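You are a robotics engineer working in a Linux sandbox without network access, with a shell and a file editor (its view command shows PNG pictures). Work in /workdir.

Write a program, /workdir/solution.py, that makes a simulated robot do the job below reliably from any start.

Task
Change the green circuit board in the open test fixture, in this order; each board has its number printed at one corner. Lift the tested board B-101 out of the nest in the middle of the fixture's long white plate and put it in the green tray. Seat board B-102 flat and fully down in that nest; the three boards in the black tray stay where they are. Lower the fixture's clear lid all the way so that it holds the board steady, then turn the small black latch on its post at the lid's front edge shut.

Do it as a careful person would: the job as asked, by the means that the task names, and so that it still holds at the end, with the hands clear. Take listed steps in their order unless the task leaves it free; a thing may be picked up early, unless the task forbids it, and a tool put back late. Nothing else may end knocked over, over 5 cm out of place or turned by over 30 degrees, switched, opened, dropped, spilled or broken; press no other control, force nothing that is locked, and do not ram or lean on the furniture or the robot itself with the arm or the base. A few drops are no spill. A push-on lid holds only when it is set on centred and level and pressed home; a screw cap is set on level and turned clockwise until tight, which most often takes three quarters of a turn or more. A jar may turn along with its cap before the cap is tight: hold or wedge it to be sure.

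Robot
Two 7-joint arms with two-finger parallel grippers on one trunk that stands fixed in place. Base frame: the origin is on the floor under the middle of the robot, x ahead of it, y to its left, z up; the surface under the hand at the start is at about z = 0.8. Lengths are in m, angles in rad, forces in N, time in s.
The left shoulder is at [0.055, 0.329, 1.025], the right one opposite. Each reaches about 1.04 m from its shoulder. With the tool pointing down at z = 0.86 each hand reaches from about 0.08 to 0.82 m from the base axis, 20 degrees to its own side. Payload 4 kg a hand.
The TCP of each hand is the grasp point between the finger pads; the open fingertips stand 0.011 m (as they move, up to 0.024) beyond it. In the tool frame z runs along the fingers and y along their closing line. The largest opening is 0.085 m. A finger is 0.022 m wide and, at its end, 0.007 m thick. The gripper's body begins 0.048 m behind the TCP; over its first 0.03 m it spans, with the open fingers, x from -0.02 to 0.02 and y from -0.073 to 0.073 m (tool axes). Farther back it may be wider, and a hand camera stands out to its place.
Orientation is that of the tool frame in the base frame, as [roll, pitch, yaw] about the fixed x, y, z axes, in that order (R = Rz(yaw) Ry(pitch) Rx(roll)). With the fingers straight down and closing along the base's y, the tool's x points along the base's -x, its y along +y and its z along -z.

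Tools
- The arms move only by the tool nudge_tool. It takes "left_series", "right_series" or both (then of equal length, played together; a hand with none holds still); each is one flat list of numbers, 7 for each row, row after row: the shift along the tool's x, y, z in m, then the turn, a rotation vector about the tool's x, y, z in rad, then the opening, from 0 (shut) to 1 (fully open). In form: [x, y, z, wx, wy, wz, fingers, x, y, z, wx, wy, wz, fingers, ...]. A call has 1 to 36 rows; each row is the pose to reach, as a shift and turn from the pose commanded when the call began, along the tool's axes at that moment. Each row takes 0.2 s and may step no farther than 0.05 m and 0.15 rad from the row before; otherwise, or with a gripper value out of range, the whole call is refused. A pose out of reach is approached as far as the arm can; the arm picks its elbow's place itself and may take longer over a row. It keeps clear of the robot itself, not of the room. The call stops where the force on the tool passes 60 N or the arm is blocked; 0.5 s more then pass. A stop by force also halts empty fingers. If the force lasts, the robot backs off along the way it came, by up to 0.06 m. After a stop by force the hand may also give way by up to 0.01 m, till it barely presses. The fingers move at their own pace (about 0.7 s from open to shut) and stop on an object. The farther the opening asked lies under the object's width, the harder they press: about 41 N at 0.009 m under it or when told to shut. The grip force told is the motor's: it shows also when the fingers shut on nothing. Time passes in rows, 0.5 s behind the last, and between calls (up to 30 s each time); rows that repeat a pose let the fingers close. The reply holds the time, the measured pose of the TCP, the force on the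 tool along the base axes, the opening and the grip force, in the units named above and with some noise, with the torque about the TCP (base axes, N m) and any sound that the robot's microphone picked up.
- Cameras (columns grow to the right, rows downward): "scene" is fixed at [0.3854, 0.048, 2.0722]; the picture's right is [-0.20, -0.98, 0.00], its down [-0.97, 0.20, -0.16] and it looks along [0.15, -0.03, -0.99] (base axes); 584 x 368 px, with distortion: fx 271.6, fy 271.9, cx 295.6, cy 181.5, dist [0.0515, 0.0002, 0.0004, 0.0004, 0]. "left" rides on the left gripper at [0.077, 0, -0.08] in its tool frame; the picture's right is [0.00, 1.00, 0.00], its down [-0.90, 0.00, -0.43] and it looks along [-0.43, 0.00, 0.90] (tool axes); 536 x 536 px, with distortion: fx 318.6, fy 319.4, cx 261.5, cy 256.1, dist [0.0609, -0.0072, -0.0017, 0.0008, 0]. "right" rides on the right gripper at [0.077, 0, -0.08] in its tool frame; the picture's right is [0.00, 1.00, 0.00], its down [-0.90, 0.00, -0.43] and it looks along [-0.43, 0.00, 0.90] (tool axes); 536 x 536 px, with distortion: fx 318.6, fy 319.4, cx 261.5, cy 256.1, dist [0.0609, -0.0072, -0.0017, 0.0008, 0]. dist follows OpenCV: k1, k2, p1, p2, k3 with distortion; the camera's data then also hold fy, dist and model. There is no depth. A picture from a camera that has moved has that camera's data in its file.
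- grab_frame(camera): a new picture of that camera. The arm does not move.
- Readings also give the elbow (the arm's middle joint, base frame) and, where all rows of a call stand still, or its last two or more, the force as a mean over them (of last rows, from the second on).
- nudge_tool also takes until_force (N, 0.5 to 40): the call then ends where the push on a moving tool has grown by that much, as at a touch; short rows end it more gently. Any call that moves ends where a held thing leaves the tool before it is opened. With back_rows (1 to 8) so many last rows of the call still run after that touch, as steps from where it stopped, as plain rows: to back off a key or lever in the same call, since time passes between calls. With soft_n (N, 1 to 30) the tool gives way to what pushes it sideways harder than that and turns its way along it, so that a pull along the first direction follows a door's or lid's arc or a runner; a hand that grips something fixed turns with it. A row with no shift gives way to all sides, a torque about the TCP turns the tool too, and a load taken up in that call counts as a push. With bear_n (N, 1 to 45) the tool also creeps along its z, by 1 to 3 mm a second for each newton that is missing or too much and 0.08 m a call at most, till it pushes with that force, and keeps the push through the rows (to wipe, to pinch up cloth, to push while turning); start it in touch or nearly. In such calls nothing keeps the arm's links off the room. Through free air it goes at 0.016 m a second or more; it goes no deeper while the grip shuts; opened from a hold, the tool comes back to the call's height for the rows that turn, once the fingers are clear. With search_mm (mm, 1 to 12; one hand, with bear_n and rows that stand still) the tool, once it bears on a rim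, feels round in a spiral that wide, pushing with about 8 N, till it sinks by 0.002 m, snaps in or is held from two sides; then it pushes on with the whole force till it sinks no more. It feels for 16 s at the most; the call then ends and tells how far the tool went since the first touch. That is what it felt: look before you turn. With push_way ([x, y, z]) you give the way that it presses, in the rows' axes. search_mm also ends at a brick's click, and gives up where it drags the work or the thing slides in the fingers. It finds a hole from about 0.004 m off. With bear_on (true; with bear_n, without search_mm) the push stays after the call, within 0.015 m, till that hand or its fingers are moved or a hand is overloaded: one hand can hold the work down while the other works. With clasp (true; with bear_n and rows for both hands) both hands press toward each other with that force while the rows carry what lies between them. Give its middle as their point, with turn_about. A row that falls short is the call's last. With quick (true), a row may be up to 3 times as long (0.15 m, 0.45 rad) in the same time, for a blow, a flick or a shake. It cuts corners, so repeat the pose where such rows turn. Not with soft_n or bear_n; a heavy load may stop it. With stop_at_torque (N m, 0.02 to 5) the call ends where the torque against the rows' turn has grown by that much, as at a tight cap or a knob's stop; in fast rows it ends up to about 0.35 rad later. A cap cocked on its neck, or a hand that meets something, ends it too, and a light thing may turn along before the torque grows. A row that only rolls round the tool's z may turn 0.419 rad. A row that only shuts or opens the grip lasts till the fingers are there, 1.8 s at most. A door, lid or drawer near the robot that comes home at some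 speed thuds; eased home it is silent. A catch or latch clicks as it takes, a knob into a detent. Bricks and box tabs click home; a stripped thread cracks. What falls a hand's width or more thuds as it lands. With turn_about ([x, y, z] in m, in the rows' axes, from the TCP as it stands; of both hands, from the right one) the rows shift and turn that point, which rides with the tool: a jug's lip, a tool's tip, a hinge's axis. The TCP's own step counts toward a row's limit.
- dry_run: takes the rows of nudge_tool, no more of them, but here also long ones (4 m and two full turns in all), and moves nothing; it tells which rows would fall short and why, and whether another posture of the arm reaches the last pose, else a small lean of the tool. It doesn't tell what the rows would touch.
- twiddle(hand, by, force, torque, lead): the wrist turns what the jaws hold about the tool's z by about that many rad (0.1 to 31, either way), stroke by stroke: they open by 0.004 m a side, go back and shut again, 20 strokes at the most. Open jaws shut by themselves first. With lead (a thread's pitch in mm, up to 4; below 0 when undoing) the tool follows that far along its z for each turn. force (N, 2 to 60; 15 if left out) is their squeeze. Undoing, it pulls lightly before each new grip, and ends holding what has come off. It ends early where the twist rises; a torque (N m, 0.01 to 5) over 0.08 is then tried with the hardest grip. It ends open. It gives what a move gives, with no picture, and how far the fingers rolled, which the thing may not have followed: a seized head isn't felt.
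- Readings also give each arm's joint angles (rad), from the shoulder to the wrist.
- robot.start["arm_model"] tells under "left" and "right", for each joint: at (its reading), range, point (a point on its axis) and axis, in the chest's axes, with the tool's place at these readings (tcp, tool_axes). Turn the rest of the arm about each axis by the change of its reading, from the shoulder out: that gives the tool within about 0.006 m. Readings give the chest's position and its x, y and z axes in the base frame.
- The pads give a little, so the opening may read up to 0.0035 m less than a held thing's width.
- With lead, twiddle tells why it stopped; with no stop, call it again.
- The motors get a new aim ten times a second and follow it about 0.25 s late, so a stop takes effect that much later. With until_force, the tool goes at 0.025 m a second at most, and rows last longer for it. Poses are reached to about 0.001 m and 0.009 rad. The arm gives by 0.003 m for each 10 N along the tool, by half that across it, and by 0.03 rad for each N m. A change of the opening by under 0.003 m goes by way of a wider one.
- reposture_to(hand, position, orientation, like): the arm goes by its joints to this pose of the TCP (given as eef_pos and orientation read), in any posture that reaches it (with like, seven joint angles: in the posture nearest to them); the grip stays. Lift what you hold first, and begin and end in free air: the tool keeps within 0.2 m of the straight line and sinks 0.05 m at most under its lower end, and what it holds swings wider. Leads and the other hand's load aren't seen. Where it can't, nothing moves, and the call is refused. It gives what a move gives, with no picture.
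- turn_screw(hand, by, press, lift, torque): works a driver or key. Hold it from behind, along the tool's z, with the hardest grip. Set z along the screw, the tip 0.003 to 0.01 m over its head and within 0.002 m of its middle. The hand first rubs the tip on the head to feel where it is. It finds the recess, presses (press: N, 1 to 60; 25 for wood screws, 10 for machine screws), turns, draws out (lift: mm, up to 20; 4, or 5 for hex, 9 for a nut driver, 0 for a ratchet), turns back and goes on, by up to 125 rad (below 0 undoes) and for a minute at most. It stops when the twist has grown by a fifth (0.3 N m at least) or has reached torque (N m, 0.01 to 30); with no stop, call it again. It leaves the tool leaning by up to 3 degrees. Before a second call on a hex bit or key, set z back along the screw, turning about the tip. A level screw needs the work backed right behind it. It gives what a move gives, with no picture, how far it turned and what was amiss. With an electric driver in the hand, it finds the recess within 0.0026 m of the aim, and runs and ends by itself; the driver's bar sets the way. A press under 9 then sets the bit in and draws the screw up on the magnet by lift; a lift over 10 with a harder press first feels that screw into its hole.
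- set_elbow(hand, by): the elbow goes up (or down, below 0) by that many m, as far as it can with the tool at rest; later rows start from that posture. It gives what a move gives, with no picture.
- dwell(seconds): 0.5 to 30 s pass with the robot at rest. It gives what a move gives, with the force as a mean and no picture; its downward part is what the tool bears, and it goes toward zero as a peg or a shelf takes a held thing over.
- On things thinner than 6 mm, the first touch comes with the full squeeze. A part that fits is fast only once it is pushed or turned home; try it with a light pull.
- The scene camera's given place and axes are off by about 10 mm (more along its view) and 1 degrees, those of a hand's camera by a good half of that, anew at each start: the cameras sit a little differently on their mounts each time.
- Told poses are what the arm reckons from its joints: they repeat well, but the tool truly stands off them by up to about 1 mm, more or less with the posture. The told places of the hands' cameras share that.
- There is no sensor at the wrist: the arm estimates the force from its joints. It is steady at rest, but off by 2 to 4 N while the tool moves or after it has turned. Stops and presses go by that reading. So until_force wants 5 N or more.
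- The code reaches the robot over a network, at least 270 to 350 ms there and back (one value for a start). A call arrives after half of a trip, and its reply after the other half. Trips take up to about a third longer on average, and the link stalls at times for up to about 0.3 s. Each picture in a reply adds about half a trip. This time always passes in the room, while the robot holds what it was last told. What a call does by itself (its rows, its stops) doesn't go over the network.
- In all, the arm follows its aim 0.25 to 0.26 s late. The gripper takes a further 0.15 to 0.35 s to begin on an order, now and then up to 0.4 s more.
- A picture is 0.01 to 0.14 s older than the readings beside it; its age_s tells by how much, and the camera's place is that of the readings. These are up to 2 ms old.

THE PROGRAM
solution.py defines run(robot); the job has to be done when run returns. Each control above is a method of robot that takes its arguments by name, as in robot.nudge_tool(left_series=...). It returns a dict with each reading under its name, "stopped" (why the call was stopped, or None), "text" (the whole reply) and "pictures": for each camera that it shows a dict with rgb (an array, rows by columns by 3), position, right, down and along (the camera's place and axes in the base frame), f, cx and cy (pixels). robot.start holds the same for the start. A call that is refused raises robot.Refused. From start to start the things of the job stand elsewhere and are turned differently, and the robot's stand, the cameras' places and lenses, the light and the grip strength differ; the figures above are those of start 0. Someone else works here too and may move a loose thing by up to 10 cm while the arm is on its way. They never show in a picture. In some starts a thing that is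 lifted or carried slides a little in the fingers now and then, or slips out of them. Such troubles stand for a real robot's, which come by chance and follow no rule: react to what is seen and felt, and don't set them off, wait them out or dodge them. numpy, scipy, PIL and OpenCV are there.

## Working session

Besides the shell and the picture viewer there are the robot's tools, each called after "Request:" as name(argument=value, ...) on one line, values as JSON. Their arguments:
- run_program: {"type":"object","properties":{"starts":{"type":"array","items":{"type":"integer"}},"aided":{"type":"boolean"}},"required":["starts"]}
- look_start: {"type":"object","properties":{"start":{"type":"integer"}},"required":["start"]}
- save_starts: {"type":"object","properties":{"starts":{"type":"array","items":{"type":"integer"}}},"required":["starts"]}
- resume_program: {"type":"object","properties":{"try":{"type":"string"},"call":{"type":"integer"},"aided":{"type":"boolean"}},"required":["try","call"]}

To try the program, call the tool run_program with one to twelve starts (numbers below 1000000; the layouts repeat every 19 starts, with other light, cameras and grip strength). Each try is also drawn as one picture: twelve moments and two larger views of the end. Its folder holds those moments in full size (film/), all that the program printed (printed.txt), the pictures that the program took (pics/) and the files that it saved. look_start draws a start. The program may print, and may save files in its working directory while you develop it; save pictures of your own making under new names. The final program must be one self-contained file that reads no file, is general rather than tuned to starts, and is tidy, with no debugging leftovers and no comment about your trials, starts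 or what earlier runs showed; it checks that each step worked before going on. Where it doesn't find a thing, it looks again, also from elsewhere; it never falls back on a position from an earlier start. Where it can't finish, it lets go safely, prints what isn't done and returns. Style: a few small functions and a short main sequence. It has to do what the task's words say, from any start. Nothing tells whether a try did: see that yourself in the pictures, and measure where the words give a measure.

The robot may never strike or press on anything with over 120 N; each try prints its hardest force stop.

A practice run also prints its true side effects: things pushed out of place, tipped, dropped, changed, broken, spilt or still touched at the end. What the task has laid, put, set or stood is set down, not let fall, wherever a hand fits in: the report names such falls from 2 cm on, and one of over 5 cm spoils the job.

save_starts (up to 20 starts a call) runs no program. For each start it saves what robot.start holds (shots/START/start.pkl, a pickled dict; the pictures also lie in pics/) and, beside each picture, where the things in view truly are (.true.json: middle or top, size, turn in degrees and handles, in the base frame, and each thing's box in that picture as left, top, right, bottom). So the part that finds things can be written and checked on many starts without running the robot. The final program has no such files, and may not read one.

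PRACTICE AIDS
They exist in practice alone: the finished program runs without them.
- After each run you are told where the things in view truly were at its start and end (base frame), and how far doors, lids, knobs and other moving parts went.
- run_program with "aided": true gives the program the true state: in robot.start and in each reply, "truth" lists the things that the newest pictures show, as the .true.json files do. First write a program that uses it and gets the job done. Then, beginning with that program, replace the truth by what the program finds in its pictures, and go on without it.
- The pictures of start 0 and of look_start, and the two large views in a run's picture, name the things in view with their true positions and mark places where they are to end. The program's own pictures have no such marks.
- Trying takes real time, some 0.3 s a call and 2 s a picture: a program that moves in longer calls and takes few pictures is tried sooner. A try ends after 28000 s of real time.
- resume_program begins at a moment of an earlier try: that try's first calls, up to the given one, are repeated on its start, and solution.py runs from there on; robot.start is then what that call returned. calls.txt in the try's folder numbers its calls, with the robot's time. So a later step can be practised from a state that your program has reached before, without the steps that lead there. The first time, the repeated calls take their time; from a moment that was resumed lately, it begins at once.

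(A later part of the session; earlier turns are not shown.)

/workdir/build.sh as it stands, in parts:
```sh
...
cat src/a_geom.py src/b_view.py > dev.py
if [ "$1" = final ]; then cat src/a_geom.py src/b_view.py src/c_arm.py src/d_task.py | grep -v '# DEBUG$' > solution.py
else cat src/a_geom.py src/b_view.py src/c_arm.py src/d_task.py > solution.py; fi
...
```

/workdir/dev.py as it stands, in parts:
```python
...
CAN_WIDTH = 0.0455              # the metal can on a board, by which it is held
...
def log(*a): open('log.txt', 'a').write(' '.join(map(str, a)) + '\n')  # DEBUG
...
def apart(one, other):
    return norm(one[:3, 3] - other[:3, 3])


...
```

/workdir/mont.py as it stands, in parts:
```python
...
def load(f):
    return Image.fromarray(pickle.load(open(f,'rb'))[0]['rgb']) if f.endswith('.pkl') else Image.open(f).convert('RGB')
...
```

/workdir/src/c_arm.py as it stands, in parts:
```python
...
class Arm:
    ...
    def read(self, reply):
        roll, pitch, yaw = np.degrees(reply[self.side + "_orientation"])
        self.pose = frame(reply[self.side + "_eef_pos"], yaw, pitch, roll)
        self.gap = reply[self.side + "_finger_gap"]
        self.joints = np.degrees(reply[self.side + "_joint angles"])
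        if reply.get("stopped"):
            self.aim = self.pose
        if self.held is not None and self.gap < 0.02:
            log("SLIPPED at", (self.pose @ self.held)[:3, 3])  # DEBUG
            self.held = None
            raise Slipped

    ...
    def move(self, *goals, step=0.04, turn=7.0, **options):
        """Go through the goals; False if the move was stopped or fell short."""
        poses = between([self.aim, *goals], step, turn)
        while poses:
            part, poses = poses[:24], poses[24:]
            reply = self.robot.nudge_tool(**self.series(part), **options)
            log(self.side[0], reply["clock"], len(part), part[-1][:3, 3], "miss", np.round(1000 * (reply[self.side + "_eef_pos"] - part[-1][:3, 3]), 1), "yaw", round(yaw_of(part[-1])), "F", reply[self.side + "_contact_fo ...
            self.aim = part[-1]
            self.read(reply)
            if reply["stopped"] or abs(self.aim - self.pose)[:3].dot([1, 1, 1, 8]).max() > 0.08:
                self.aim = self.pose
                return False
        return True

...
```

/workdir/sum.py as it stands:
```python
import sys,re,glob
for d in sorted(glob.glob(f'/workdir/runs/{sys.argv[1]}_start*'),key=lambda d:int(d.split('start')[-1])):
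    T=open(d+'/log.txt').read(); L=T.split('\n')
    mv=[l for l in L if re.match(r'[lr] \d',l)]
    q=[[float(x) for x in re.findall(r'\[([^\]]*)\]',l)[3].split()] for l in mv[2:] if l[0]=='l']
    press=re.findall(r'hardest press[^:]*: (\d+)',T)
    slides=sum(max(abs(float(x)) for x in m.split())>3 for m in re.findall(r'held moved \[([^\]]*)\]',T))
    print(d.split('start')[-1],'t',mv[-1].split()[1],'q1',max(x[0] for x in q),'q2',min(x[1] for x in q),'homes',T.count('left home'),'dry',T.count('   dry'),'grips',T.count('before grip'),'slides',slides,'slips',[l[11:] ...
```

Request:
run_program(starts=[15,16,18,19,20,22,25,27,28,36])

```text
start 15: the program ran to its end; ended at 303 s after 182 calls; force stops 0; side effects: none; picture: runs/025_start15/film.png
truly, at the start (base frame, m): circuit board middle [0.742, 0.177, 0.909], turned 90.0 degrees; green tray top [0.259, -0.212, 0.803], turned 58.0 degrees; circuit board middle [0.34, 0.165, 0.809], turned -84.0 degrees; board nest top [0.742, 0.177, 0.9], turned 90.0 degrees; acrylic fixture lid middle [0.889, 0.169, 1.099], turned to 72.0 degrees (shut 0.0, open 72.0); lid latch middle [0.627, 0.034, 0.936], turned to 90.0 degrees (shut 0.0, open 90.0); module cover middle [0.548, 0.349, 0.979], turned 90.0 degrees; electronics module middle [0.54, 0.349, 0.971], turned 90.0 degrees; circuit board middle [0.474, -0.385, 0.813], turned 87.0 degrees; pass tray middle [0.259, -0.212, 0.811], turned 58.0 degrees; board tray middle [0.52, -0.445, 0.811], turned 90.0 degrees; module cover middle [0.52, 0.485, 0.818], turned 93.0 degrees; circuit board middle [0.567, -0.385, 0.813], turned 93.0 degrees; grey case cover middle [0.5, -0.185, 0.806], turned 94.0 degrees; electronics module middle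 [0.512, 0.485, 0.81], turned 93.0 degrees; module cover middle [0.505, 0.135, 0.818], turned 86.0 degrees
truly, at the end (base frame, m): circuit board middle [0.26, -0.21, 0.813], turned 57.0 degrees; green tray top [0.259, -0.212, 0.803], turned 58.0 degrees; circuit board middle [0.742, 0.178, 0.909], turned 90.0 degrees; board nest top [0.742, 0.177, 0.9], turned 90.0 degrees; acrylic fixture lid middle [0.751, 0.169, 0.931], turned to -0.0 degrees (shut 0.0, open 72.0); lid latch middle [0.627, 0.035, 0.936], turned to -0.0 degrees (shut 0.0, open 90.0); module cover middle [0.548, 0.349, 0.979], turned 90.0 degrees; electronics module middle [0.54, 0.349, 0.971], turned 90.0 degrees; console-side clamp lever middle [0.73, 0.443, 0.955], turned to -0.0 degrees (shut 0.0, open 58.0); console-side clamp arm middle [0.73, 0.423, 0.915], turned to 0.0 degrees (shut 0.0, open 90.0); circuit board middle [0.567, -0.385, 0.813], turned 93.0 degrees; electronics module middle [0.512, 0.485, 0.81], turned 93.0 degrees; circuit board middle [0.474, -0.385, 0.813], turned 87.0 degrees; programming lead middle [0.572, 0.523, 0.813]; board tray middle [0.52, -0.445, 0.811], turned 90.0 degrees; sprung pressure fingers middle [0.741, 0.167, 0.919], slid to 0.0014 (shut 0.0, open 0.003)
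truly, parts that move: acrylic fixture lid turns from 0 (shut) to 72 (open) degrees: 72 at the start, -0 to 72 on the way, -0 at the end; lid latch turns from 0 (shut) to 90 (open) degrees: 90 at the start, -0 to 90 on the way, -0 at the end; tray-side clamp lever turns from 0 (shut) to 58 (open) degrees: -0 at the start, -0 to -0 on the way, -0 at the end; sprung pressure fingers slides from 0 (shut) to 3 (open) mm: -0 at the start, -0 to 1.4 on the way, 1.4 at the end; tray-side clamp arm turns from 0 (shut) to 90 (open) degrees: 0 at the start, 0 to 0 on the way, 0 at the end; console-side clamp arm turns from 0 (shut) to 90 (open) degrees: 0 at the start, 0 to 0 on the way, 0 at the end; console-side clamp lever turns from 0 (shut) to 58 (open) degrees: -0 at the start, -0 to -0 on the way, -0 at the end
Done.

start 16: the program ran to its end; ended at 76 s after 45 calls; force stops 0; side effects: none; picture: runs/025_start16/film.png
truly, at the start (base frame, m): circuit board middle [0.742, 0.127, 0.909], turned 90.0 degrees; green tray top [0.284, -0.087, 0.803], turned -128.0 degrees; circuit board middle [0.363, 0.098, 0.809], turned 165.0 degrees; board nest top [0.742, 0.127, 0.9], turned 90.0 degrees; acrylic fixture lid middle [0.889, 0.119, 1.099], turned to 72.0 degrees (shut 0.0, open 72.0); lid latch middle [0.627, -0.016, 0.936], turned to 90.0 degrees (shut 0.0, open 90.0); module cover middle [0.548, 0.299, 0.979], turned 90.0 degrees; electronics module middle [0.54, 0.299, 0.971], turned 90.0 degrees; circuit board middle [0.474, -0.435, 0.813], turned 87.0 degrees; module cover middle [0.52, 0.435, 0.818], turned 93.0 degrees; grey case cover middle [0.5, -0.235, 0.806], turned 94.0 degrees; programming plug middle [0.45, 0.545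, 0.847], turned 90.0 degrees; electronics module middle [0.512, 0.435, 0.81], turned 93.0 degrees; circuit board middle [0.567, -0.435, 0.813], turned 93.0 degrees; board tray middle [0.52, -0.495, 0.811], turned 90.0 degrees; programming lead middle [0.572, 0.473, 0.813]
truly, at the end (base frame, m): circuit board middle [0.3, -0.102, 0.813], turned 56.0 degrees; green tray top [0.284, -0.087, 0.803], turned -128.0 degrees; circuit board middle [0.363, 0.098, 0.809], turned 165.0 degrees; board nest top [0.742, 0.127, 0.9], turned 90.0 degrees; acrylic fixture lid middle [0.889, 0.119, 1.099], turned to 72.0 degrees (shut 0.0, open 72.0); lid latch middle [0.627, -0.016, 0.936], turned to 90.0 degrees (shut 0.0, open 90.0); pass tray middle [0.284, -0.087, 0.811], turned -128.0 degrees; tray-side clamp lever middle [0.76, -0.165, 0.955], turned to -0.0 degrees (shut 0.0, open 58.0); circuit board middle [0.567, -0.435, 0.813], turned 93.0 degrees; grey module case middle [0.497, -0.12, 0.807], turned 90.0 degrees; circuit board middle [0.474, -0.435, 0.813], turned 87.0 degrees; grey case cover middle [0.5, -0.235, 0.806], turned 94.0 degrees; tray-side clamp arm middle [0.76, -0.144, 0.915], turned to 0.0 degrees (shut 0.0, open 90.0); board tray middle [0.52, -0.495, 0.811], turned 90.0 degrees; module cover middle [0.505, 0.085, 0.818], turned 86.0 degrees; circuit board middle [0.566, -0.554, 0.813], turned 89.0 degrees
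truly, parts that move: acrylic fixture lid turns from 0 (shut) to 72 (open) degrees: 72 at the start, 72 to 72 on the way, 72 at the end; lid latch turns from 0 (shut) to 90 (open) degrees: 90 at the start, 90 to 90 on the way, 90 at the end; tray-side clamp lever turns from 0 (shut) to 58 (open) degrees: -0 at the start, -0 to -0 on the way, -0 at the end; tray-side clamp arm turns from 0 (shut) to 90 (open) degrees: 0 at the start, 0 to 0 on the way, 0 at the end; sprung pressure fingers slides from 0 (shut) to 3 (open) mm: -0 at the start, -0 to -0 on the way, -0 at the end; console-side clamp lever turns from 0 (shut) to 58 (open) degrees: -0 at the start, -0 to -0 on the way, -0 at the end; console-side clamp arm turns from 0 (shut) to 90 (open) degrees: 0 at the start, 0 to 0 on the way, 0 at the end; air cylinder barrel turns from 0 (shut) to -40 (open) degrees: -34.5 at the start, -34.5 to -34.5 on the way, -34.5 at the end
Stopped: the green tray is out of reach. Not done: put B-101 in the green tray, seat B-102 in the nest, lower the lid, shut the latch.

start 18: the program ran to its end; ended at 231 s after 135 calls; force stops 0; side effects: none; picture: runs/025_start18/film.png
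truly, at the start (base frame, m): circuit board middle [0.742, 0.077, 0.909], turned 90.0 degrees; green tray top [0.309, -0.228, 0.803], turned 60.0 degrees; circuit board middle [0.269, 0.07, 0.809], turned -60.0 degrees; board nest top [0.742, 0.077, 0.9], turned 90.0 degrees; acrylic fixture lid middle [0.889, 0.069, 1.099], turned to 72.0 degrees (shut 0.0, open 72.0); lid latch middle [0.627, -0.066, 0.936], turned to 90.0 degrees (shut 0.0, open 90.0); module cover middle [0.548, 0.249, 0.979], turned 90.0 degrees; electronics module middle [0.54, 0.249, 0.971], turned 90.0 degrees; grey case cover middle [0.5, -0.285, 0.806], turned 94.0 degrees; programming plug middle [0.45, 0.495, 0.847], turned 90.0 degrees; tray-side clamp lever middle [0.76, -0.215, 0.955], turned to -0.0 degrees (shut 0.0, open 58.0); module cover middle [0.52, 0.385, 0.818], turned 93.0 degrees; circuit board middle [0.474, -0.485, 0.813], turned 87.0 degrees; electronics module middle [0.512, 0.385, 0.81], turned 93.0 degrees; circuit board middle [0.567, -0.485, 0.813], turned 93.0 degrees; grey module case middle [0.497, -0.17, 0.807], turned 90.0 degrees
truly, at the end (base frame, m): circuit board middle [0.311, -0.228, 0.813], turned 60.0 degrees; green tray top [0.309, -0.228, 0.803], turned 60.0 degrees; circuit board middle [0.742, 0.077, 0.909], turned 90.0 degrees; board nest top [0.742, 0.077, 0.9], turned 90.0 degrees; acrylic fixture lid middle [0.751, 0.069, 0.931], turned to -0.0 degrees (shut 0.0, open 72.0); lid latch middle [0.627, -0.065, 0.936], turned to -0.0 degrees (shut 0.0, open 90.0); module cover middle [0.548, 0.249, 0.979], turned 90.0 degrees; electronics module middle [0.54, 0.249, 0.971], turned 90.0 degrees; console-side clamp lever middle [0.73, 0.343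, 0.955], turned to -0.0 degrees (shut 0.0, open 58.0); console-side clamp arm middle [0.73, 0.323, 0.915], turned to 0.0 degrees (shut 0.0, open 90.0); tray-side clamp lever middle [0.76, -0.215, 0.955], turned to -0.0 degrees (shut 0.0, open 58.0); tray-side clamp arm middle [0.76, -0.194, 0.915], turned to 0.0 degrees (shut 0.0, open 90.0); grey case cover middle [0.5, -0.285, 0.806], turned 94.0 degrees; circuit board middle [0.567, -0.485, 0.813], turned 93.0 degrees; programming lead middle [0.572, 0.423, 0.813]; sprung pressure fingers middle [0.741, 0.067, 0.919], slid to 0.0014 (shut 0.0, open 0.003)
truly, parts that move: acrylic fixture lid turns from 0 (shut) to 72 (open) degrees: 72 at the start, -0 to 72 on the way, -0 at the end; lid latch turns from 0 (shut) to 90 (open) degrees: 90 at the start, -0 to 90 on the way, -0 at the end; tray-side clamp lever turns from 0 (shut) to 58 (open) degrees: -0 at the start, -0 to -0 on the way, -0 at the end; tray-side clamp arm turns from 0 (shut) to 90 (open) degrees: 0 at the start, 0 to 0 on the way, 0 at the end; flash button slides from 0 (shut) to 4 (open) mm: -0 at the start, -0 to -0 on the way, -0 at the end; sprung pressure fingers slides from 0 (shut) to 3 (open) mm: -0 at the start, -0 to 1.4 on the way, 1.4 at the end; console-side clamp lever turns from 0 (shut) to 58 (open) degrees: -0 at the start, -0 to -0 on the way, -0 at the end; console-side clamp arm turns from 0 (shut) to 90 (open) degrees: 0 at the start, 0 to 0 on the way, 0 at the end
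Done.

start 19: the program ran to its end; ended at 223 s after 130 calls; force stops 0; side effects: none; picture: runs/025_start19/film.png
truly, at the start (base frame, m): circuit board middle [0.742, 0.127, 0.909], turned 90.0 degrees; green tray top [0.256, -0.127, 0.803], turned 76.0 degrees; circuit board middle [0.322, 0.111, 0.809], turned 130.0 degrees; board nest top [0.742, 0.127, 0.9], turned 90.0 degrees; acrylic fixture lid middle [0.889, 0.119, 1.099], turned to 72.0 degrees (shut 0.0, open 72.0); lid latch middle [0.627, -0.016, 0.936], turned to 90.0 degrees (shut 0.0, open 90.0); module cover middle [0.548, 0.299, 0.979], turned 90.0 degrees; electronics module middle [0.54, 0.299, 0.971], turned 90.0 degrees; circuit board middle [0.474, -0.435, 0.813], turned 87.0 degrees; module cover middle [0.52, 0.435, 0.818], turned 93.0 degrees; grey case cover middle [0.5, -0.235, 0.806], turned 94.0 degrees; programming plug middle [0.45, 0.545, 0.847], turned 90.0 degrees; electronics module middle [0.512, 0.435, 0.81], turned 93.0 degrees; circuit board middle [0.567, -0.435, 0.813], turned 93.0 degrees; board tray middle [0.52, -0.495, 0.811], turned 90.0 degrees; programming lead middle [0.572, 0.473, 0.813]
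truly, at the end (base frame, m): circuit board middle [0.257, -0.126, 0.813], turned 75.0 degrees; green tray top [0.256, -0.127, 0.803], turned 76.0 degrees; circuit board middle [0.743, 0.127, 0.909], turned 90.0 degrees; board nest top [0.742, 0.127, 0.9], turned 90.0 degrees; acrylic fixture lid middle [0.751, 0.119, 0.931], turned to -0.0 degrees (shut 0.0, open 72.0); lid latch middle [0.627, -0.015, 0.936], turned to -0.0 degrees (shut 0.0, open 90.0); module cover middle [0.548, 0.299, 0.979], turned 90.0 degrees; electronics module middle [0.54, 0.299, 0.971], turned 90.0 degrees; console-side clamp lever middle [0.73, 0.393, 0.955], turned to -0.0 degrees (shut 0.0, open 58.0); console-side clamp arm middle [0.73, 0.373, 0.915], turned to 0.0 degrees (shut 0.0, open 90.0); tray-side clamp lever middle [0.76, -0.165, 0.955], turned to -0.0 degrees (shut 0.0, open 58.0); module cover middle [0.52, 0.435, 0.818], turned 93.0 degrees; circuit board middle [0.567, -0.435, 0.813], turned 93.0 degrees; electronics module middle [0.512, 0.435, 0.81], turned 93.0 degrees; programming lead middle [0.572, 0.473, 0.813]; circuit board middle [0.474, -0.435, 0.813], turned 87.0 degrees
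truly, parts that move: acrylic fixture lid turns from 0 (shut) to 72 (open) degrees: 72 at the start, -0 to 72 on the way, -0 at the end; lid latch turns from 0 (shut) to 90 (open) degrees: 90 at the start, -0 to 90 on the way, -0 at the end; tray-side clamp lever turns from 0 (shut) to 58 (open) degrees: -0 at the start, -0 to -0 on the way, -0 at the end; tray-side clamp arm turns from 0 (shut) to 90 (open) degrees: 0 at the start, 0 to 0 on the way, 0 at the end; sprung pressure fingers slides from 0 (shut) to 3 (open) mm: -0 at the start, -0 to 1.4 on the way, 1.4 at the end; console-side clamp lever turns from 0 (shut) to 58 (open) degrees: -0 at the start, -0 to -0 on the way, -0 at the end; console-side clamp arm turns from 0 (shut) to 90 (open) degrees: 0 at the start, 0 to 0 on the way, 0 at the end; air cylinder barrel turns from 0 (shut) to -40 (open) degrees: -34.5 at the start, -34.5 to 0 on the way, 0 at the end
Done.

start 20: the program ran to its end; ended at 244 s after 132 calls; force stops 0; side effects: none; picture: runs/025_start20/film.png
truly, at the start (base frame, m): circuit board middle [0.742, 0.127, 0.909], turned 90.0 degrees; green tray top [0.299, -0.193, 0.803], turned 73.0 degrees; circuit board middle [0.329, 0.108, 0.809], turned -17.0 degrees; board nest top [0.742, 0.127, 0.9], turned 90.0 degrees; acrylic fixture lid middle [0.889, 0.119, 1.099], turned to 72.0 degrees (shut 0.0, open 72.0); lid latch middle [0.627, -0.016, 0.936], turned to 90.0 degrees (shut 0.0, open 90.0); module cover middle [0.548, 0.299, 0.979], turned 90.0 degrees; electronics module middle [0.54, 0.299, 0.971], turned 90.0 degrees; circuit board middle [0.474, -0.435, 0.813], turned 87.0 degrees; module cover middle [0.52, 0.435, 0.818], turned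 93.0 degrees; grey case cover middle [0.5, -0.235, 0.806], turned 94.0 degrees; programming plug middle [0.45, 0.545, 0.847], turned 90.0 degrees; pass tray middle [0.299, -0.193, 0.811], turned 73.0 degrees; electronics module middle [0.512, 0.435, 0.81], turned 93.0 degrees; circuit board middle [0.567, -0.435, 0.813], turned 93.0 degrees; board tray middle [0.52, -0.495, 0.811], turned 90.0 degrees
truly, at the end (base frame, m): circuit board middle [0.302, -0.195, 0.813], turned 72.0 degrees; green tray top [0.299, -0.193, 0.803], turned 73.0 degrees; circuit board middle [0.742, 0.128, 0.909], turned 90.0 degrees; board nest top [0.742, 0.127, 0.9], turned 90.0 degrees; acrylic fixture lid middle [0.751, 0.119, 0.931], turned to -0.0 degrees (shut 0.0, open 72.0); lid latch middle [0.627, -0.015, 0.936], turned to -0.0 degrees (shut 0.0, open 90.0); module cover middle [0.548, 0.299, 0.979], turned 90.0 degrees; electronics module middle [0.54, 0.299, 0.971], turned 90.0 degrees; console-side clamp lever middle [0.73, 0.393, 0.955], turned to -0.0 degrees (shut 0.0, open 58.0); console-side clamp arm middle [0.73, 0.373, 0.915], turned to 0.0 degrees (shut 0.0, open 90.0); tray-side clamp lever middle [0.76, -0.165, 0.955], turned to -0.0 degrees (shut 0.0, open 58.0); module cover middle [0.52, 0.435, 0.818], turned 93.0 degrees; circuit board middle [0.567, -0.435, 0.813], turned 93.0 degrees; electronics module middle [0.512, 0.435, 0.81], turned 93.0 degrees; programming lead middle [0.572, 0.473, 0.813]; circuit board middle [0.474, -0.435, 0.813], turned 87.0 degrees
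truly, parts that move: acrylic fixture lid turns from 0 (shut) to 72 (open) degrees: 72 at the start, -0 to 72 on the way, -0 at the end; lid latch turns from 0 (shut) to 90 (open) degrees: 90 at the start, -0 to 90 on the way, -0 at the end; tray-side clamp lever turns from 0 (shut) to 58 (open) degrees: -0 at the start, -0 to -0 on the way, -0 at the end; tray-side clamp arm turns from 0 (shut) to 90 (open) degrees: 0 at the start, 0 to 0 on the way, 0 at the end; sprung pressure fingers slides from 0 (shut) to 3 (open) mm: -0 at the start, -0 to 1.4 on the way, 1.4 at the end; console-side clamp lever turns from 0 (shut) to 58 (open) degrees: -0 at the start, -0 to -0 on the way, -0 at the end; console-side clamp arm turns from 0 (shut) to 90 (open) degrees: 0 at the start, 0 to 0 on the way, 0 at the end
Done.

start 22: the program ran to its end; ended at 260 s after 132 calls; force stops 0; side effects: none; picture: runs/025_start22/film.png
truly, at the start (base frame, m): circuit board middle [0.742, 0.177, 0.909], turned 90.0 degrees; green tray top [0.309, -0.003, 0.803], turned -55.0 degrees; circuit board middle [0.271, 0.18, 0.809], turned -150.0 degrees; board nest top [0.742, 0.177, 0.9], turned 90.0 degrees; acrylic fixture lid middle [0.889, 0.169, 1.099], turned to 72.0 degrees (shut 0.0, open 72.0); lid latch middle [0.627, 0.034, 0.936], turned to 90.0 degrees (shut 0.0, open 90.0); module cover middle [0.548, 0.349, 0.979], turned 90.0 degrees; electronics module middle [0.54, 0.349, 0.971], turned 90.0 degrees; circuit board middle [0.474, -0.385, 0.813], turned 87.0 degrees; board tray middle [0.52, -0.445, 0.811], turned 90.0 degrees; module cover middle [0.52, 0.485, 0.818], turned 93.0 degrees; circuit board middle [0.567, -0.385, 0.813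], turned 93.0 degrees; grey case cover middle [0.5, -0.185, 0.806], turned 94.0 degrees; electronics module middle [0.512, 0.485, 0.81], turned 93.0 degrees; module cover middle [0.505, 0.135, 0.818], turned 86.0 degrees; programming plug middle [0.45, 0.595, 0.847], turned 90.0 degrees
truly, at the end (base frame, m): circuit board middle [0.303, -0.001, 0.813], turned 36.0 degrees; green tray top [0.309, -0.003, 0.803], turned -55.0 degrees; circuit board middle [0.742, 0.177, 0.909], turned 90.0 degrees; board nest top [0.742, 0.177, 0.9], turned 90.0 degrees; acrylic fixture lid middle [0.751, 0.169, 0.931], turned to -0.0 degrees (shut 0.0, open 72.0); lid latch middle [0.627, 0.035, 0.936], turned to -0.0 degrees (shut 0.0, open 90.0); module cover middle [0.548, 0.349, 0.979], turned 90.0 degrees; electronics module middle [0.54, 0.349, 0.971], turned 90.0 degrees; console-side clamp lever middle [0.73, 0.443, 0.955], turned to -0.0 degrees (shut 0.0, open 58.0); console-side clamp arm middle [0.73, 0.423, 0.915], turned to 0.0 degrees (shut 0.0, open 90.0); module cover middle [0.52, 0.485, 0.818], turned 93.0 degrees; circuit board middle [0.567, -0.385, 0.813], turned 93.0 degrees; electronics module middle [0.512, 0.485, 0.81], turned 93.0 degrees; circuit board middle [0.474, -0.385, 0.813], turned 87.0 degrees; board tray middle [0.52, -0.445, 0.811], turned 90.0 degrees; programming lead middle [0.572, 0.523, 0.813]
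truly, parts that move: acrylic fixture lid turns from 0 (shut) to 72 (open) degrees: 72 at the start, -0 to 72 on the way, -0 at the end; lid latch turns from 0 (shut) to 90 (open) degrees: 90 at the start, -0 to 90 on the way, -0 at the end; tray-side clamp lever turns from 0 (shut) to 58 (open) degrees: -0 at the start, -0 to -0 on the way, -0 at the end; sprung pressure fingers slides from 0 (shut) to 3 (open) mm: -0 at the start, -0 to 1.4 on the way, 1.4 at the end; tray-side clamp arm turns from 0 (shut) to 90 (open) degrees: 0 at the start, 0 to 0 on the way, 0 at the end; console-side clamp arm turns from 0 (shut) to 90 (open) degrees: 0 at the start, 0 to 0 on the way, 0 at the end; console-side clamp lever turns from 0 (shut) to 58 (open) degrees: -0 at the start, -0 to -0 on the way, -0 at the end; air cylinder barrel turns from 0 (shut) to -40 (open) degrees: -34.5 at the start, -34.5 to 0 on the way, 0 at the end
Done.

start 25: the program ran to its end; ended at 297 s after 159 calls; force stops 0; side effects: none; picture: runs/025_start25/film.png
truly, at the start (base frame, m): circuit board middle [0.742, 0.227, 0.909], turned 90.0 degrees; green tray top [0.241, -0.188, 0.803], turned -163.0 degrees; circuit board middle [0.32, 0.194, 0.809], turned 64.0 degrees; board nest top [0.742, 0.227, 0.9], turned 90.0 degrees; acrylic fixture lid middle [0.889, 0.219, 1.099], turned to 72.0 degrees (shut 0.0, open 72.0); lid latch middle [0.627, 0.084, 0.936], turned to 90.0 degrees (shut 0.0, open 90.0); module cover middle [0.548, 0.399, 0.979], turned 90.0 degrees; electronics module middle [0.54, 0.399, 0.971], turned 90.0 degrees; circuit board middle [0.474, -0.335, 0.813], turned 87.0 degrees; board tray middle [0.52, -0.395, 0.811], turned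 90.0 degrees; module cover middle [0.505, 0.185, 0.818], turned 86.0 degrees; circuit board middle [0.567, -0.335, 0.813], turned 93.0 degrees; electronics module middle [0.497, 0.186, 0.81], turned 86.0 degrees; pass tray middle [0.241, -0.188, 0.811], turned -163.0 degrees; circuit board middle [0.566, -0.454, 0.813], turned 89.0 degrees; module cover middle [0.52, 0.535, 0.818], turned 93.0 degrees
truly, at the end (base frame, m): circuit board middle [0.236, -0.191, 0.813], turned 18.0 degrees; green tray top [0.241, -0.188, 0.803], turned -163.0 degrees; circuit board middle [0.742, 0.227, 0.909], turned 90.0 degrees; board nest top [0.742, 0.227, 0.9], turned 90.0 degrees; acrylic fixture lid middle [0.751, 0.219, 0.931], turned to -0.0 degrees (shut 0.0, open 72.0); lid latch middle [0.627, 0.085, 0.936], turned to -0.0 degrees (shut 0.0, open 90.0); module cover middle [0.548, 0.399, 0.979], turned 90.0 degrees; electronics module middle [0.54, 0.399, 0.971], turned 90.0 degrees; console-side clamp lever middle [0.73, 0.493, 0.955], turned to -0.0 degrees (shut 0.0, open 58.0); console-side clamp arm middle [0.73, 0.473, 0.915], turned to 0.0 degrees (shut 0.0, open 90.0); module cover middle [0.52, 0.535, 0.818], turned 93.0 degrees; circuit board middle [0.567, -0.335, 0.813], turned 93.0 degrees; board tray middle [0.52, -0.395, 0.811], turned 90.0 degrees; circuit board middle [0.566, -0.454, 0.813], turned 89.0 degrees; electronics module middle [0.512, 0.535, 0.81], turned 93.0 degrees; circuit board middle [0.474, -0.335, 0.813], turned 87.0 degrees
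truly, parts that move: acrylic fixture lid turns from 0 (shut) to 72 (open) degrees: 72 at the start, -0 to 72 on the way, -0 at the end; lid latch turns from 0 (shut) to 90 (open) degrees: 90 at the start, -0 to 90 on the way, -0 at the end; tray-side clamp lever turns from 0 (shut) to 58 (open) degrees: -0 at the start, -0 to -0 on the way, -0 at the end; sprung pressure fingers slides from 0 (shut) to 3 (open) mm: -0 at the start, -0 to 1.4 on the way, 1.4 at the end; tray-side clamp arm turns from 0 (shut) to 90 (open) degrees: 0 at the start, 0 to 0 on the way, 0 at the end; console-side clamp arm turns from 0 (shut) to 90 (open) degrees: 0 at the start, 0 to 0 on the way, 0 at the end; console-side clamp lever turns from 0 (shut) to 58 (open) degrees: -0 at the start, -0 to -0 on the way, -0 at the end; air cylinder barrel turns from 0 (shut) to -40 (open) degrees: -34.5 at the start, -34.5 to 0 on the way, 0 at the end
Done.

start 27: the program ran to its end; ended at 261 s after 138 calls; force stops 0; side effects: none; picture: runs/025_start27/film.png
truly, at the start (base frame, m): circuit board middle [0.742, 0.177, 0.909], turned 90.0 degrees; green tray top [0.222, 0.039, 0.803], turned 79.0 degrees; circuit board middle [0.218, 0.201, 0.809], turned -43.0 degrees; board nest top [0.742, 0.177, 0.9], turned 90.0 degrees; acrylic fixture lid middle [0.889, 0.169, 1.099], turned to 72.0 degrees (shut 0.0, open 72.0); lid latch middle [0.627, 0.034, 0.936], turned to 90.0 degrees (shut 0.0, open 90.0); module cover middle [0.548, 0.349, 0.979], turned 90.0 degrees; electronics module middle [0.54, 0.349, 0.971], turned 90.0 degrees; circuit board middle [0.474, -0.385, 0.813], turned 87.0 degrees; board tray middle [0.52, -0.445, 0.811], turned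 90.0 degrees; module cover middle [0.52, 0.485, 0.818], turned 93.0 degrees; circuit board middle [0.567, -0.385, 0.813], turned 93.0 degrees; grey case cover middle [0.5, -0.185, 0.806], turned 94.0 degrees; electronics module middle [0.512, 0.485, 0.81], turned 93.0 degrees; module cover middle [0.505, 0.135, 0.818], turned 86.0 degrees; programming plug middle [0.45, 0.595, 0.847], turned 90.0 degrees
truly, at the end (base frame, m): circuit board middle [0.218, 0.04, 0.813], turned 81.0 degrees; green tray top [0.222, 0.039, 0.803], turned 79.0 degrees; circuit board middle [0.742, 0.177, 0.909], turned 90.0 degrees; board nest top [0.742, 0.177, 0.9], turned 90.0 degrees; acrylic fixture lid middle [0.751, 0.169, 0.931], turned to -0.0 degrees (shut 0.0, open 72.0); lid latch middle [0.627, 0.035, 0.936], turned to -0.0 degrees (shut 0.0, open 90.0); module cover middle [0.548, 0.349, 0.979], turned 90.0 degrees; electronics module middle [0.54, 0.349, 0.971], turned 90.0 degrees; console-side clamp lever middle [0.73, 0.443, 0.955], turned to -0.0 degrees (shut 0.0, open 58.0); console-side clamp arm middle [0.73, 0.423, 0.915], turned to 0.0 degrees (shut 0.0, open 90.0); module cover middle [0.52, 0.485, 0.818], turned 93.0 degrees; circuit board middle [0.567, -0.385, 0.813], turned 93.0 degrees; electronics module middle [0.512, 0.485, 0.81], turned 93.0 degrees; circuit board middle [0.474, -0.385, 0.813], turned 87.0 degrees; programming lead middle [0.572, 0.523, 0.813]; board tray middle [0.52, -0.445, 0.811], turned 90.0 degrees
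truly, parts that move: acrylic fixture lid turns from 0 (shut) to 72 (open) degrees: 72 at the start, -0 to 72 on the way, -0 at the end; lid latch turns from 0 (shut) to 90 (open) degrees: 90 at the start, -0 to 90 on the way, -0 at the end; tray-side clamp lever turns from 0 (shut) to 58 (open) degrees: -0 at the start, -0 to -0 on the way, -0 at the end; sprung pressure fingers slides from 0 (shut) to 3 (open) mm: -0 at the start, -0 to 1.4 on the way, 1.4 at the end; tray-side clamp arm turns from 0 (shut) to 90 (open) degrees: 0 at the start, 0 to 0 on the way, 0 at the end; console-side clamp arm turns from 0 (shut) to 90 (open) degrees: 0 at the start, 0 to 0 on the way, 0 at the end; console-side clamp lever turns from 0 (shut) to 58 (open) degrees: -0 at the start, -0 to -0 on the way, -0 at the end; air cylinder barrel turns from 0 (shut) to -40 (open) degrees: -34.5 at the start, -34.5 to 0 on the way, 0 at the end
Done.

start 28: the program ran to its end; ended at 276 s after 160 calls; force stops 0; side effects: none; picture: runs/025_start28/film.png
truly, at the start (base frame, m): circuit board middle [0.742, 0.177, 0.909], turned 90.0 degrees; green tray top [0.29, -0.318, 0.803], turned -118.0 degrees; circuit board middle [0.26, 0.152, 0.809], turned -138.0 degrees; board nest top [0.742, 0.177, 0.9], turned 90.0 degrees; acrylic fixture lid middle [0.889, 0.169, 1.099], turned to 72.0 degrees (shut 0.0, open 72.0); lid latch middle [0.627, 0.034, 0.936], turned to 90.0 degrees (shut 0.0, open 90.0); module cover middle [0.548, 0.349, 0.979], turned 90.0 degrees; electronics module middle [0.54, 0.349, 0.971], turned 90.0 degrees; pass tray middle [0.29, -0.318, 0.811], turned -118.0 degrees; circuit board middle [0.474, -0.385, 0.813], turned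 87.0 degrees; board tray middle [0.52, -0.445, 0.811], turned 90.0 degrees; module cover middle [0.52, 0.485, 0.818], turned 93.0 degrees; grey case cover middle [0.5, -0.185, 0.806], turned 94.0 degrees; circuit board middle [0.567, -0.385, 0.813], turned 93.0 degrees; electronics module middle [0.512, 0.485, 0.81], turned 93.0 degrees; module cover middle [0.505, 0.135, 0.818], turned 86.0 degrees
truly, at the end (base frame, m): circuit board middle [0.292, -0.321, 0.813], turned 63.0 degrees; green tray top [0.29, -0.318, 0.803], turned -118.0 degrees; circuit board middle [0.743, 0.176, 0.909], turned 90.0 degrees; board nest top [0.742, 0.177, 0.9], turned 90.0 degrees; acrylic fixture lid middle [0.751, 0.169, 0.931], turned to -0.0 degrees (shut 0.0, open 72.0); lid latch middle [0.627, 0.035, 0.936], turned to -0.0 degrees (shut 0.0, open 90.0); module cover middle [0.548, 0.349, 0.979], turned 90.0 degrees; electronics module middle [0.54, 0.349, 0.971], turned 90.0 degrees; console-side clamp lever middle [0.73, 0.443, 0.955], turned to -0.0 degrees (shut 0.0, open 58.0); console-side clamp arm middle [0.73, 0.423, 0.915], turned to 0.0 degrees (shut 0.0, open 90.0); module cover middle [0.52, 0.485, 0.818], turned 93.0 degrees; circuit board middle [0.567, -0.385, 0.813], turned 93.0 degrees; electronics module middle [0.512, 0.485, 0.81], turned 93.0 degrees; circuit board middle [0.474, -0.385, 0.813], turned 87.0 degrees; board tray middle [0.52, -0.445, 0.811], turned 90.0 degrees; programming lead middle [0.572, 0.523, 0.813]
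truly, parts that move: acrylic fixture lid turns from 0 (shut) to 72 (open) degrees: 72 at the start, -0 to 72 on the way, -0 at the end; lid latch turns from 0 (shut) to 90 (open) degrees: 90 at the start, -0 to 90 on the way, -0 at the end; tray-side clamp lever turns from 0 (shut) to 58 (open) degrees: -0 at the start, -0 to -0 on the way, -0 at the end; sprung pressure fingers slides from 0 (shut) to 3 (open) mm: -0 at the start, -0 to 1.4 on the way, 1.4 at the end; tray-side clamp arm turns from 0 (shut) to 90 (open) degrees: 0 at the start, 0 to 0 on the way, 0 at the end; console-side clamp arm turns from 0 (shut) to 90 (open) degrees: 0 at the start, 0 to 0 on the way, 0 at the end; console-side clamp lever turns from 0 (shut) to 58 (open) degrees: -0 at the start, -0 to -0 on the way, -0 at the end; air cylinder barrel turns from 0 (shut) to -40 (open) degrees: -34.5 at the start, -34.5 to 0 on the way, 0 at the end
Done.

start 36: the program ran to its end; ended at 257 s after 152 calls; force stops 0; side effects: none; picture: runs/025_start36/film.png
truly, at the start (base frame, m): circuit board middle [0.742, 0.127, 0.909], turned 90.0 degrees; green tray top [0.257, -0.277, 0.803], turned -91.0 degrees; circuit board middle [0.356, 0.166, 0.809], turned -88.0 degrees; board nest top [0.742, 0.127, 0.9], turned 90.0 degrees; acrylic fixture lid middle [0.889, 0.119, 1.099], turned to 72.0 degrees (shut 0.0, open 72.0); lid latch middle [0.627, -0.016, 0.936], turned to 90.0 degrees (shut 0.0, open 90.0); module cover middle [0.548, 0.299, 0.979], turned 90.0 degrees; electronics module middle [0.54, 0.299, 0.971], turned 90.0 degrees; circuit board middle [0.474, -0.435, 0.813], turned 87.0 degrees; pass tray middle [0.257, -0.277, 0.811], turned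 -91.0 degrees; module cover middle [0.52, 0.435, 0.818], turned 93.0 degrees; grey case cover middle [0.5, -0.235, 0.806], turned 94.0 degrees; programming plug middle [0.45, 0.545, 0.847], turned 90.0 degrees; electronics module middle [0.512, 0.435, 0.81], turned 93.0 degrees; circuit board middle [0.567, -0.435, 0.813], turned 93.0 degrees; board tray middle [0.52, -0.495, 0.811], turned 90.0 degrees
truly, at the end (base frame, m): circuit board middle [0.258, -0.278, 0.813], turned 90.0 degrees; green tray top [0.257, -0.277, 0.803], turned -91.0 degrees; circuit board middle [0.742, 0.127, 0.909], turned 90.0 degrees; board nest top [0.742, 0.127, 0.9], turned 90.0 degrees; acrylic fixture lid middle [0.751, 0.119, 0.931], turned to -0.0 degrees (shut 0.0, open 72.0); lid latch middle [0.627, -0.015, 0.936], turned to -0.0 degrees (shut 0.0, open 90.0); module cover middle [0.548, 0.299, 0.979], turned 90.0 degrees; electronics module middle [0.54, 0.299, 0.971], turned 90.0 degrees; console-side clamp lever middle [0.73, 0.393, 0.955], turned to -0.0 degrees (shut 0.0, open 58.0); console-side clamp arm middle [0.73, 0.373, 0.915], turned to 0.0 degrees (shut 0.0, open 90.0); tray-side clamp lever middle [0.76, -0.165, 0.955], turned to -0.0 degrees (shut 0.0, open 58.0); module cover middle [0.52, 0.435, 0.818], turned 93.0 degrees; circuit board middle [0.567, -0.435, 0.813], turned 93.0 degrees; electronics module middle [0.512, 0.435, 0.81], turned 93.0 degrees; circuit board middle [0.474, -0.435, 0.813], turned 87.0 degrees; sprung pressure fingers middle [0.741, 0.117, 0.919], slid to 0.0014 (shut 0.0, open 0.003)
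truly, parts that move: acrylic fixture lid turns from 0 (shut) to 72 (open) degrees: 72 at the start, -0 to 72 on the way, -0 at the end; lid latch turns from 0 (shut) to 90 (open) degrees: 90 at the start, -0 to 90 on the way, -0 at the end; tray-side clamp lever turns from 0 (shut) to 58 (open) degrees: -0 at the start, -0 to -0 on the way, -0 at the end; tray-side clamp arm turns from 0 (shut) to 90 (open) degrees: 0 at the start, 0 to 0 on the way, 0 at the end; sprung pressure fingers slides from 0 (shut) to 3 (open) mm: -0 at the start, -0 to 1.4 on the way, 1.4 at the end; console-side clamp lever turns from 0 (shut) to 58 (open) degrees: -0 at the start, -0 to -0 on the way, -0 at the end; console-side clamp arm turns from 0 (shut) to 90 (open) degrees: 0 at the start, 0 to 0 on the way, 0 at the end; air cylinder barrel turns from 0 (shut) to -40 (open) degrees: -34.5 at the start, -34.5 to 0 on the way, 0 at the end
Done.
```

```bash
cd /workdir && python sum.py 025; tail -n +28 runs/025_start16/log.txt | cut -c1-330; tail -3 runs/025_start16/calls.txt
```

```text
15 t 303.1 q1 1.9 q2 0.1 homes 5 dry 0 grips 5 slides 1 slips ['[0.7298 0.1754 0.9304]', '[0.6144 0.1499 0.9237]', '[0.5812 0.1431 0.9027]'] unseen 0 press [] ['click']  Done.
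16 t 75.8 q1 1.9 q2 0.2 homes 1 dry 0 grips 1 slides 0 slips [] unseen 0 press [] []  Stopped: the green tray is out of reach. Not done: put B-101 in the gr
18 t 231.1 q1 1.7 q2 0.1 homes 5 dry 0 grips 2 slides 0 slips [] unseen 0 press [] ['click']  Done.
19 t 223.1 q1 1.9 q2 0.1 homes 5 dry 0 grips 2 slides 0 slips [] unseen 0 press [] ['click']  Done.
20 t 244.1 q1 1.9 q2 0.1 homes 5 dry 0 grips 2 slides 1 slips [] unseen 0 press [] ['click']  Done.
22 t 259.9 q1 2.4 q2 0.1 homes 5 dry 0 grips 2 slides 1 slips [] unseen 0 press [] ['click']  Done.
25 t 297.3 q1 1.9 q2 0.1 homes 5 dry 0 grips 3 slides 0 slips [] unseen 0 press [] ['click']  Done.
27 t 261.1 q1 3.1 q2 0.1 homes 7 dry 2 grips 2 slides 0 slips [] unseen 0 press [] ['click']  Done.
28 t 275.6 q1 1.8 q2 0.1 homes 5 dry 4 grips 3 slides 0 slips ['[0.3337 0.0817 0.8463]'] unseen 0 press [] ['click']  Done.
36 t 257.2 q1 1.8 q2 0.1 homes 5 dry 12 grips 2 slides 0 slips [] unseen 0 press [] ['click']  Done.
   before grip [0.7409 0.1272 0.9007] 0.1 0.1 0.93
l 49.9 4 [0.7406 0.1371 0.9503] miss [0.4 0.7 1.2] yaw 0 F [-1.9, 3.0, 1.0] 0.0624 [ 0.6  0.8  0.6  1.2 -0.4  0.9 -0.1]
l 51.4 3 [0.7406 0.1371 0.9503] miss [0.8 0.8 0.6] yaw 0 F [-1.6, 2.7, 0.9] 0.0624 [ 0.6  0.8  0.6  1.2 -0.4  0.9 -0.1]
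l 52.8 3 [0.7406 0.1371 0.9503] miss [-0.2 -0.  -0.1] yaw 0 F [-1.4, 2.5, 0.1] 0.0624 [ 0.6  0.8  0.6  1.2 -0.4  0.9 -0.1]
l 54.7 5 [0.7406 0.1372 0.9303] miss [-0.7  0.3 -0.1] yaw 0 F [0.5, 0.1, 1.4] 0.0624 [ 0.6  0.8  0.6  1.2 -0.4  0.8 -0. ]
l 56.8 1 [0.7406 0.1372 0.9303] miss [-0.2  0.2  0.2] yaw 0 F [-0.6, 0.8, 1.4] 0.0459 [ 0.6  0.8  0.6  1.2 -0.4  0.8 -0. ]
l 58.9 6 [0.7304 0.1374 0.9605] miss [-0.2  0.3 -0.3] yaw 0 F [-1.0, -0.5, -0.5] 0.0459 [ 0.6  0.8  0.6  1.2 -0.4  0.9 -0.1]
   at [0.7309 0.1279 0.9307] 0.1 0.2 [0.91]
   held moved [-0.3143  0.013   0.1792] -0.0 0.4
   rectangle [0.17 0.15] 0.94 (array([ 0.3019, -0.1012,  0.822 ]), -39)
l 66.6 24 [ 0.308  -0.0932  0.8797] miss [-1.4  1.  -1.2] yaw -39 F [-1.0, -0.6, 1.2] 0.0208 [ 1.6  0.5  0.6  2.1 -0.2  0.3 -0.2] stopped in row 24 (left hand): the held thing left the tool; the commanded pose is now the measured one
l 69.1 2 [ 0.3066 -0.0922  0.82  ] miss [ 0.9  0.9 27.9] yaw -40 F [-0.6, -0.3, 1.6] 0.0 [ 1.5  0.5  0.5  2.1 -0.3  0.2 -0.2] stopped in row 2 (left hand): the force on the tool changed by as much as was asked; the commanded pose now lies on the row's line
l 71.2 1 [ 0.3075 -0.0913  0.8479] miss [-1.4 -0.9 -0.1] yaw -40 F [-0.3, 0.0, 0.8] 0.0624 [ 1.5  0.5  0.5  2.1 -0.3  0.2 -0.2]
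l 72.7 3 [ 0.3061 -0.0922  0.8878] miss [-1.  -0.2  0.7] yaw -40 F [0.8, 1.0, 0.4] 0.0624 [ 1.6  0.4  0.6  2.1 -0.2  0.3 -0.2]
l 74.7 6 [ 0.3051 -0.0924  1.1   ] miss [-1.3 -0.3  0.4] yaw -40 F [1.4, -1.1, -0.3] 0.0624 [ 1.9  0.2  0.8  1.7  0.1  1.  -0.4]
r 75.8 1 [ 0.5702 -0.3603  1.1502] miss [-0.1  0.2  0.2] yaw 0 F [2.2, -0.5, 4.7] 0.0851 [-0.1  0.2 -0.   1.4 -0.   1.1  0.1]
43 72.7 s nudge_tool
44 74.7 s nudge_tool
45 75.8 s nudge_tool
```

```bash
cd /workdir && python - <<'E'
import glob,re
for f in sorted(glob.glob('runs/0[12][0-9]_start*/log.txt')):
    if int(f[5:8])<14: continue
    held=False
    for l in open(f):
        m=re.match(r'[lr] [\d.]+ \d+ \[.*?\] miss \[(.*?)\] yaw \S+ F \[.*?\] ([\d.]+) \[.*?\](.*)',l)
        if not m: continue
        miss=max(abs(float(x)) for x in m[1].split())
        if (miss>6 and 'stopped' not in m[3] and '1.1   ]' not in l) or ('stopped' in m[3] and 'as much' not in m[3]): print(f[5:17],l[:60],m[2],m[3][:70])
E
```

```text
015_start14/ l 130.5 24 [ 0.44   -0.02    0.8766] miss [-62.   48.8   1.2 0.0  stopped in row 9 (left hand): the held thing left the tool; the comma
015_start5/l l 146.4 24 [0.5874 0.2074 0.9331] miss [-153.3 -174.7  -57.7 0.0  stopped in row 12 (left hand): the held thing left the tool; the comm
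016_start9/l l 123.3 2 [0.4988 0.0487 0.8823] miss [-0.9 -0.6 -6.6] yaw - 0.0299 
017_start5/l l 60.5 4 [0.7419 0.2374 0.9552] miss [-0.5  0.5  0.3] yaw 0  0.0  stopped in row 4 (left hand): the held thing left the tool; the comma
017_start5/l l 164.2 24 [ 0.2103 -0.2098  0.8795] miss [ 47.8 100.1   0.3 0.0  stopped in row 22 (left hand): the held thing left the tool; the comm
017_start5/l l 264.7 16 [0.5126 0.0788 0.864 ] miss [-39.2   0.4  44.5] y 0.064  stopped in row 2 (left hand): the held thing left the tool; the comma
017_start5/l l 365.9 5 [0.4853 0.0946 0.8497] miss [ 0.  -0.4 -7.6] yaw - 0.03 
019_start2/l l 206.3 18 [ 0.593  -0.0197  0.8484] miss [ 2.9 -0.2 -6.1] y 0.0301 
020_start2/l l 206.0 17 [ 0.601  -0.0197  0.8465] miss [ 3.1 -0.7 -6.6] y 0.0542 
021_start2/l l 206.0 17 [ 0.6009 -0.0187  0.8464] miss [ 2.4 -1.2 -6.8] y 0.0539 
022_start10/ l 81.0 11 [ 0.5522 -0.0741  0.8463] miss [ 2.1 -0.2 -7.1] ya 0.0543 
023_start5/l l 379.9 7 [ 0.221  -0.2405  0.8355] miss [-0.1  0.1  7.3] ya 0.046 
023_start5/l l 381.9 3 [ 0.2205 -0.2399  0.8579] miss [ 0.4 -0.1  7.6] ya 0.046 
023_start5/l l 388.6 24 [ 0.44   -0.02    0.8813] miss [ 0.6 -0.1  7.2] y 0.046 
023_start5/l l 392.5 15 [ 0.2348 -0.2465  0.8836] miss [ 0.5 -0.3  8. ] y 0.046 
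023_start5/l l 395.7 5 [ 0.2349 -0.2467  0.8485] miss [ 0.2 -0.1  7.6] ya 0.046 
024_start13/ l 68.2 24 [ 0.3747 -0.0984  0.8792] miss [ 7.4 25.3 -0.6] ya 0.0  stopped in row 24 (left hand): the held thing left the tool; the comm
024_start13/ l 92.6 4 [0.4254 0.0496 0.8561] miss [ 0.1 -0.4 -0.2] yaw -8 0.0  stopped in row 4 (left hand): the held thing left the tool; the comma
024_start13/ l 178.5 9 [0.7885 0.1876 0.9563] miss [-139.2  -21.   -86.4] 0.0  stopped in row 1 (left hand): the held thing left the tool; the comma
024_start8/l l 124.1 12 [0.5506 0.0278 0.8475] miss [ 2.  -1.1 -8.5] yaw  0.0543 
024_start8/l l 410.7 13 [0.55   0.0304 0.8461] miss [ 2.9  0.  -6.6] yaw  0.0543 
025_start15/ l 58.9 6 [0.7299 0.1851 0.9596] miss [-0.3  0.1  0.2] yaw -1 0.0  stopped in row 6 (left hand): the held thing left the tool; the comma
025_start15/ l 81.8 24 [ 0.3093 -0.0988  0.8797] miss [304.4 259.5  73.7] 0.0  stopped in row 8 (left hand): the held thing left the tool; the comma
025_start15/ l 105.2 24 [ 0.3097 -0.0991  0.8793] miss [273.2 252.8  52.8 0.0  stopped in row 9 (left hand): the held thing left the tool; the comma
025_start16/ l 66.6 24 [ 0.308  -0.0932  0.8797] miss [-1.4  1.  -1.2] ya 0.0208  stopped in row 24 (left hand): the held thing left the tool; the comm
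025_start28/ l 128.2 24 [ 0.44   -0.02    0.8762] miss [-113.    94.8     0.0  stopped in row 7 (left hand): the held thing left the tool; the comma
```

```bash
cd /workdir && python - <<'E'
s=open('src/c_arm.py').read()
s=s.replace('''        if self.held is not None and self.gap < 0.02:
''','''        if self.held is not None and (self.gap < CAN_WIDTH - 0.006 or "left the tool" in reply["text"]):
''')
s=s.replace('''            if reply["stopped"] or abs(self.aim - self.pose)[:3].dot([1, 1, 1, 8]).max() > 0.08:
''','''            short = apart(self.aim, self.pose) > (0.004 if options else 0.01)
            if reply["stopped"] or short or abs(self.aim - self.pose)[:3, :3].max() > 0.05:
''')
open('src/c_arm.py','w').write(s)
E
ls shots | head -30; ls shots/0/pics; python - <<'E'
import json,glob,re
for f in sorted(glob.glob('/workdir/runs/0[012][0-9]_start*/log.txt')):
    n=int(f.split('start')[-1].split('/')[0]); T=open(f).read()
    if 'STEP put' not in T: continue
    tr=json.load(open(glob.glob(f'/workdir/shots/{n%19}/pics/*scene.true.json')[0]))
    tr=tr['things'] if isinstance(tr,dict) else tr
    b=[t for t in tr if t['name']=='circuit board' and t['centre'][0]<0.46 and t['centre'][1]>-0.2][0]['centre']
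    ty=[t for t in tr if t['name']=='green tray'][0]; ty=ty.get('centre',ty.get('top'))
    A,B=T.split('STEP put')
    g=[[float(x) for x in m.split()] for m in re.findall(r'before grip \[(.*?)\]',B)]
    r=[[float(x) for x in m.split(',')] for m in re.findall(r'rectangle \[0.17 0.15\] \S+ \(array\(\[(.*?)\]',A)]
    d=[round(1000*((p[0]-b[0])**2+(p[1]-b[1])**2)**.5) for p in g]
    e=round(1000*((r[-1][0]-ty[0])**2+(r[-1][1]-ty[1])**2)**.5) if r else None
    print(f[14:26],d,'tray',e)
E
```

```text
0
1
10
11
12
13
14
15
16
17
18
2
3
4
5
6
7
8
9
000_left.json
000_left.png
000_left.true.json
000_right.json
000_right.png
000_right.true.json
000_scene.json
000_scene.png
000_scene.true.json
009_start14/ [1, 76] tray None
009_start17/ [0] tray None
009_start3/l [0] tray None
009_start6/l [1] tray None
009_start8/l [8, 68] tray None
010_start1/l [1, 60] tray None
010_start14/ [0] tray None
010_start9/l [6, 74] tray None
015_start10/ [0] tray None
015_start11/ [8, 80] tray None
015_start12/ [1] tray None
015_start13/ [0] tray None
015_start14/ [0, 98] tray None
015_start2/l [0] tray None
015_start4/l [1] tray None
015_start5/l [0, 271] tray None
015_start7/l [1] tray None
025_start15/ [1] tray 3
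025_start18/ [1] tray 1
025_start19/ [0] tray 1
025_start20/ [2] tray 1
025_start22/ [1] tray 1
025_start25/ [0, 47] tray 2
025_start27/ [2] tray 4
025_start28/ [0, 11] tray 1
025_start36/ [0] tray 1
```

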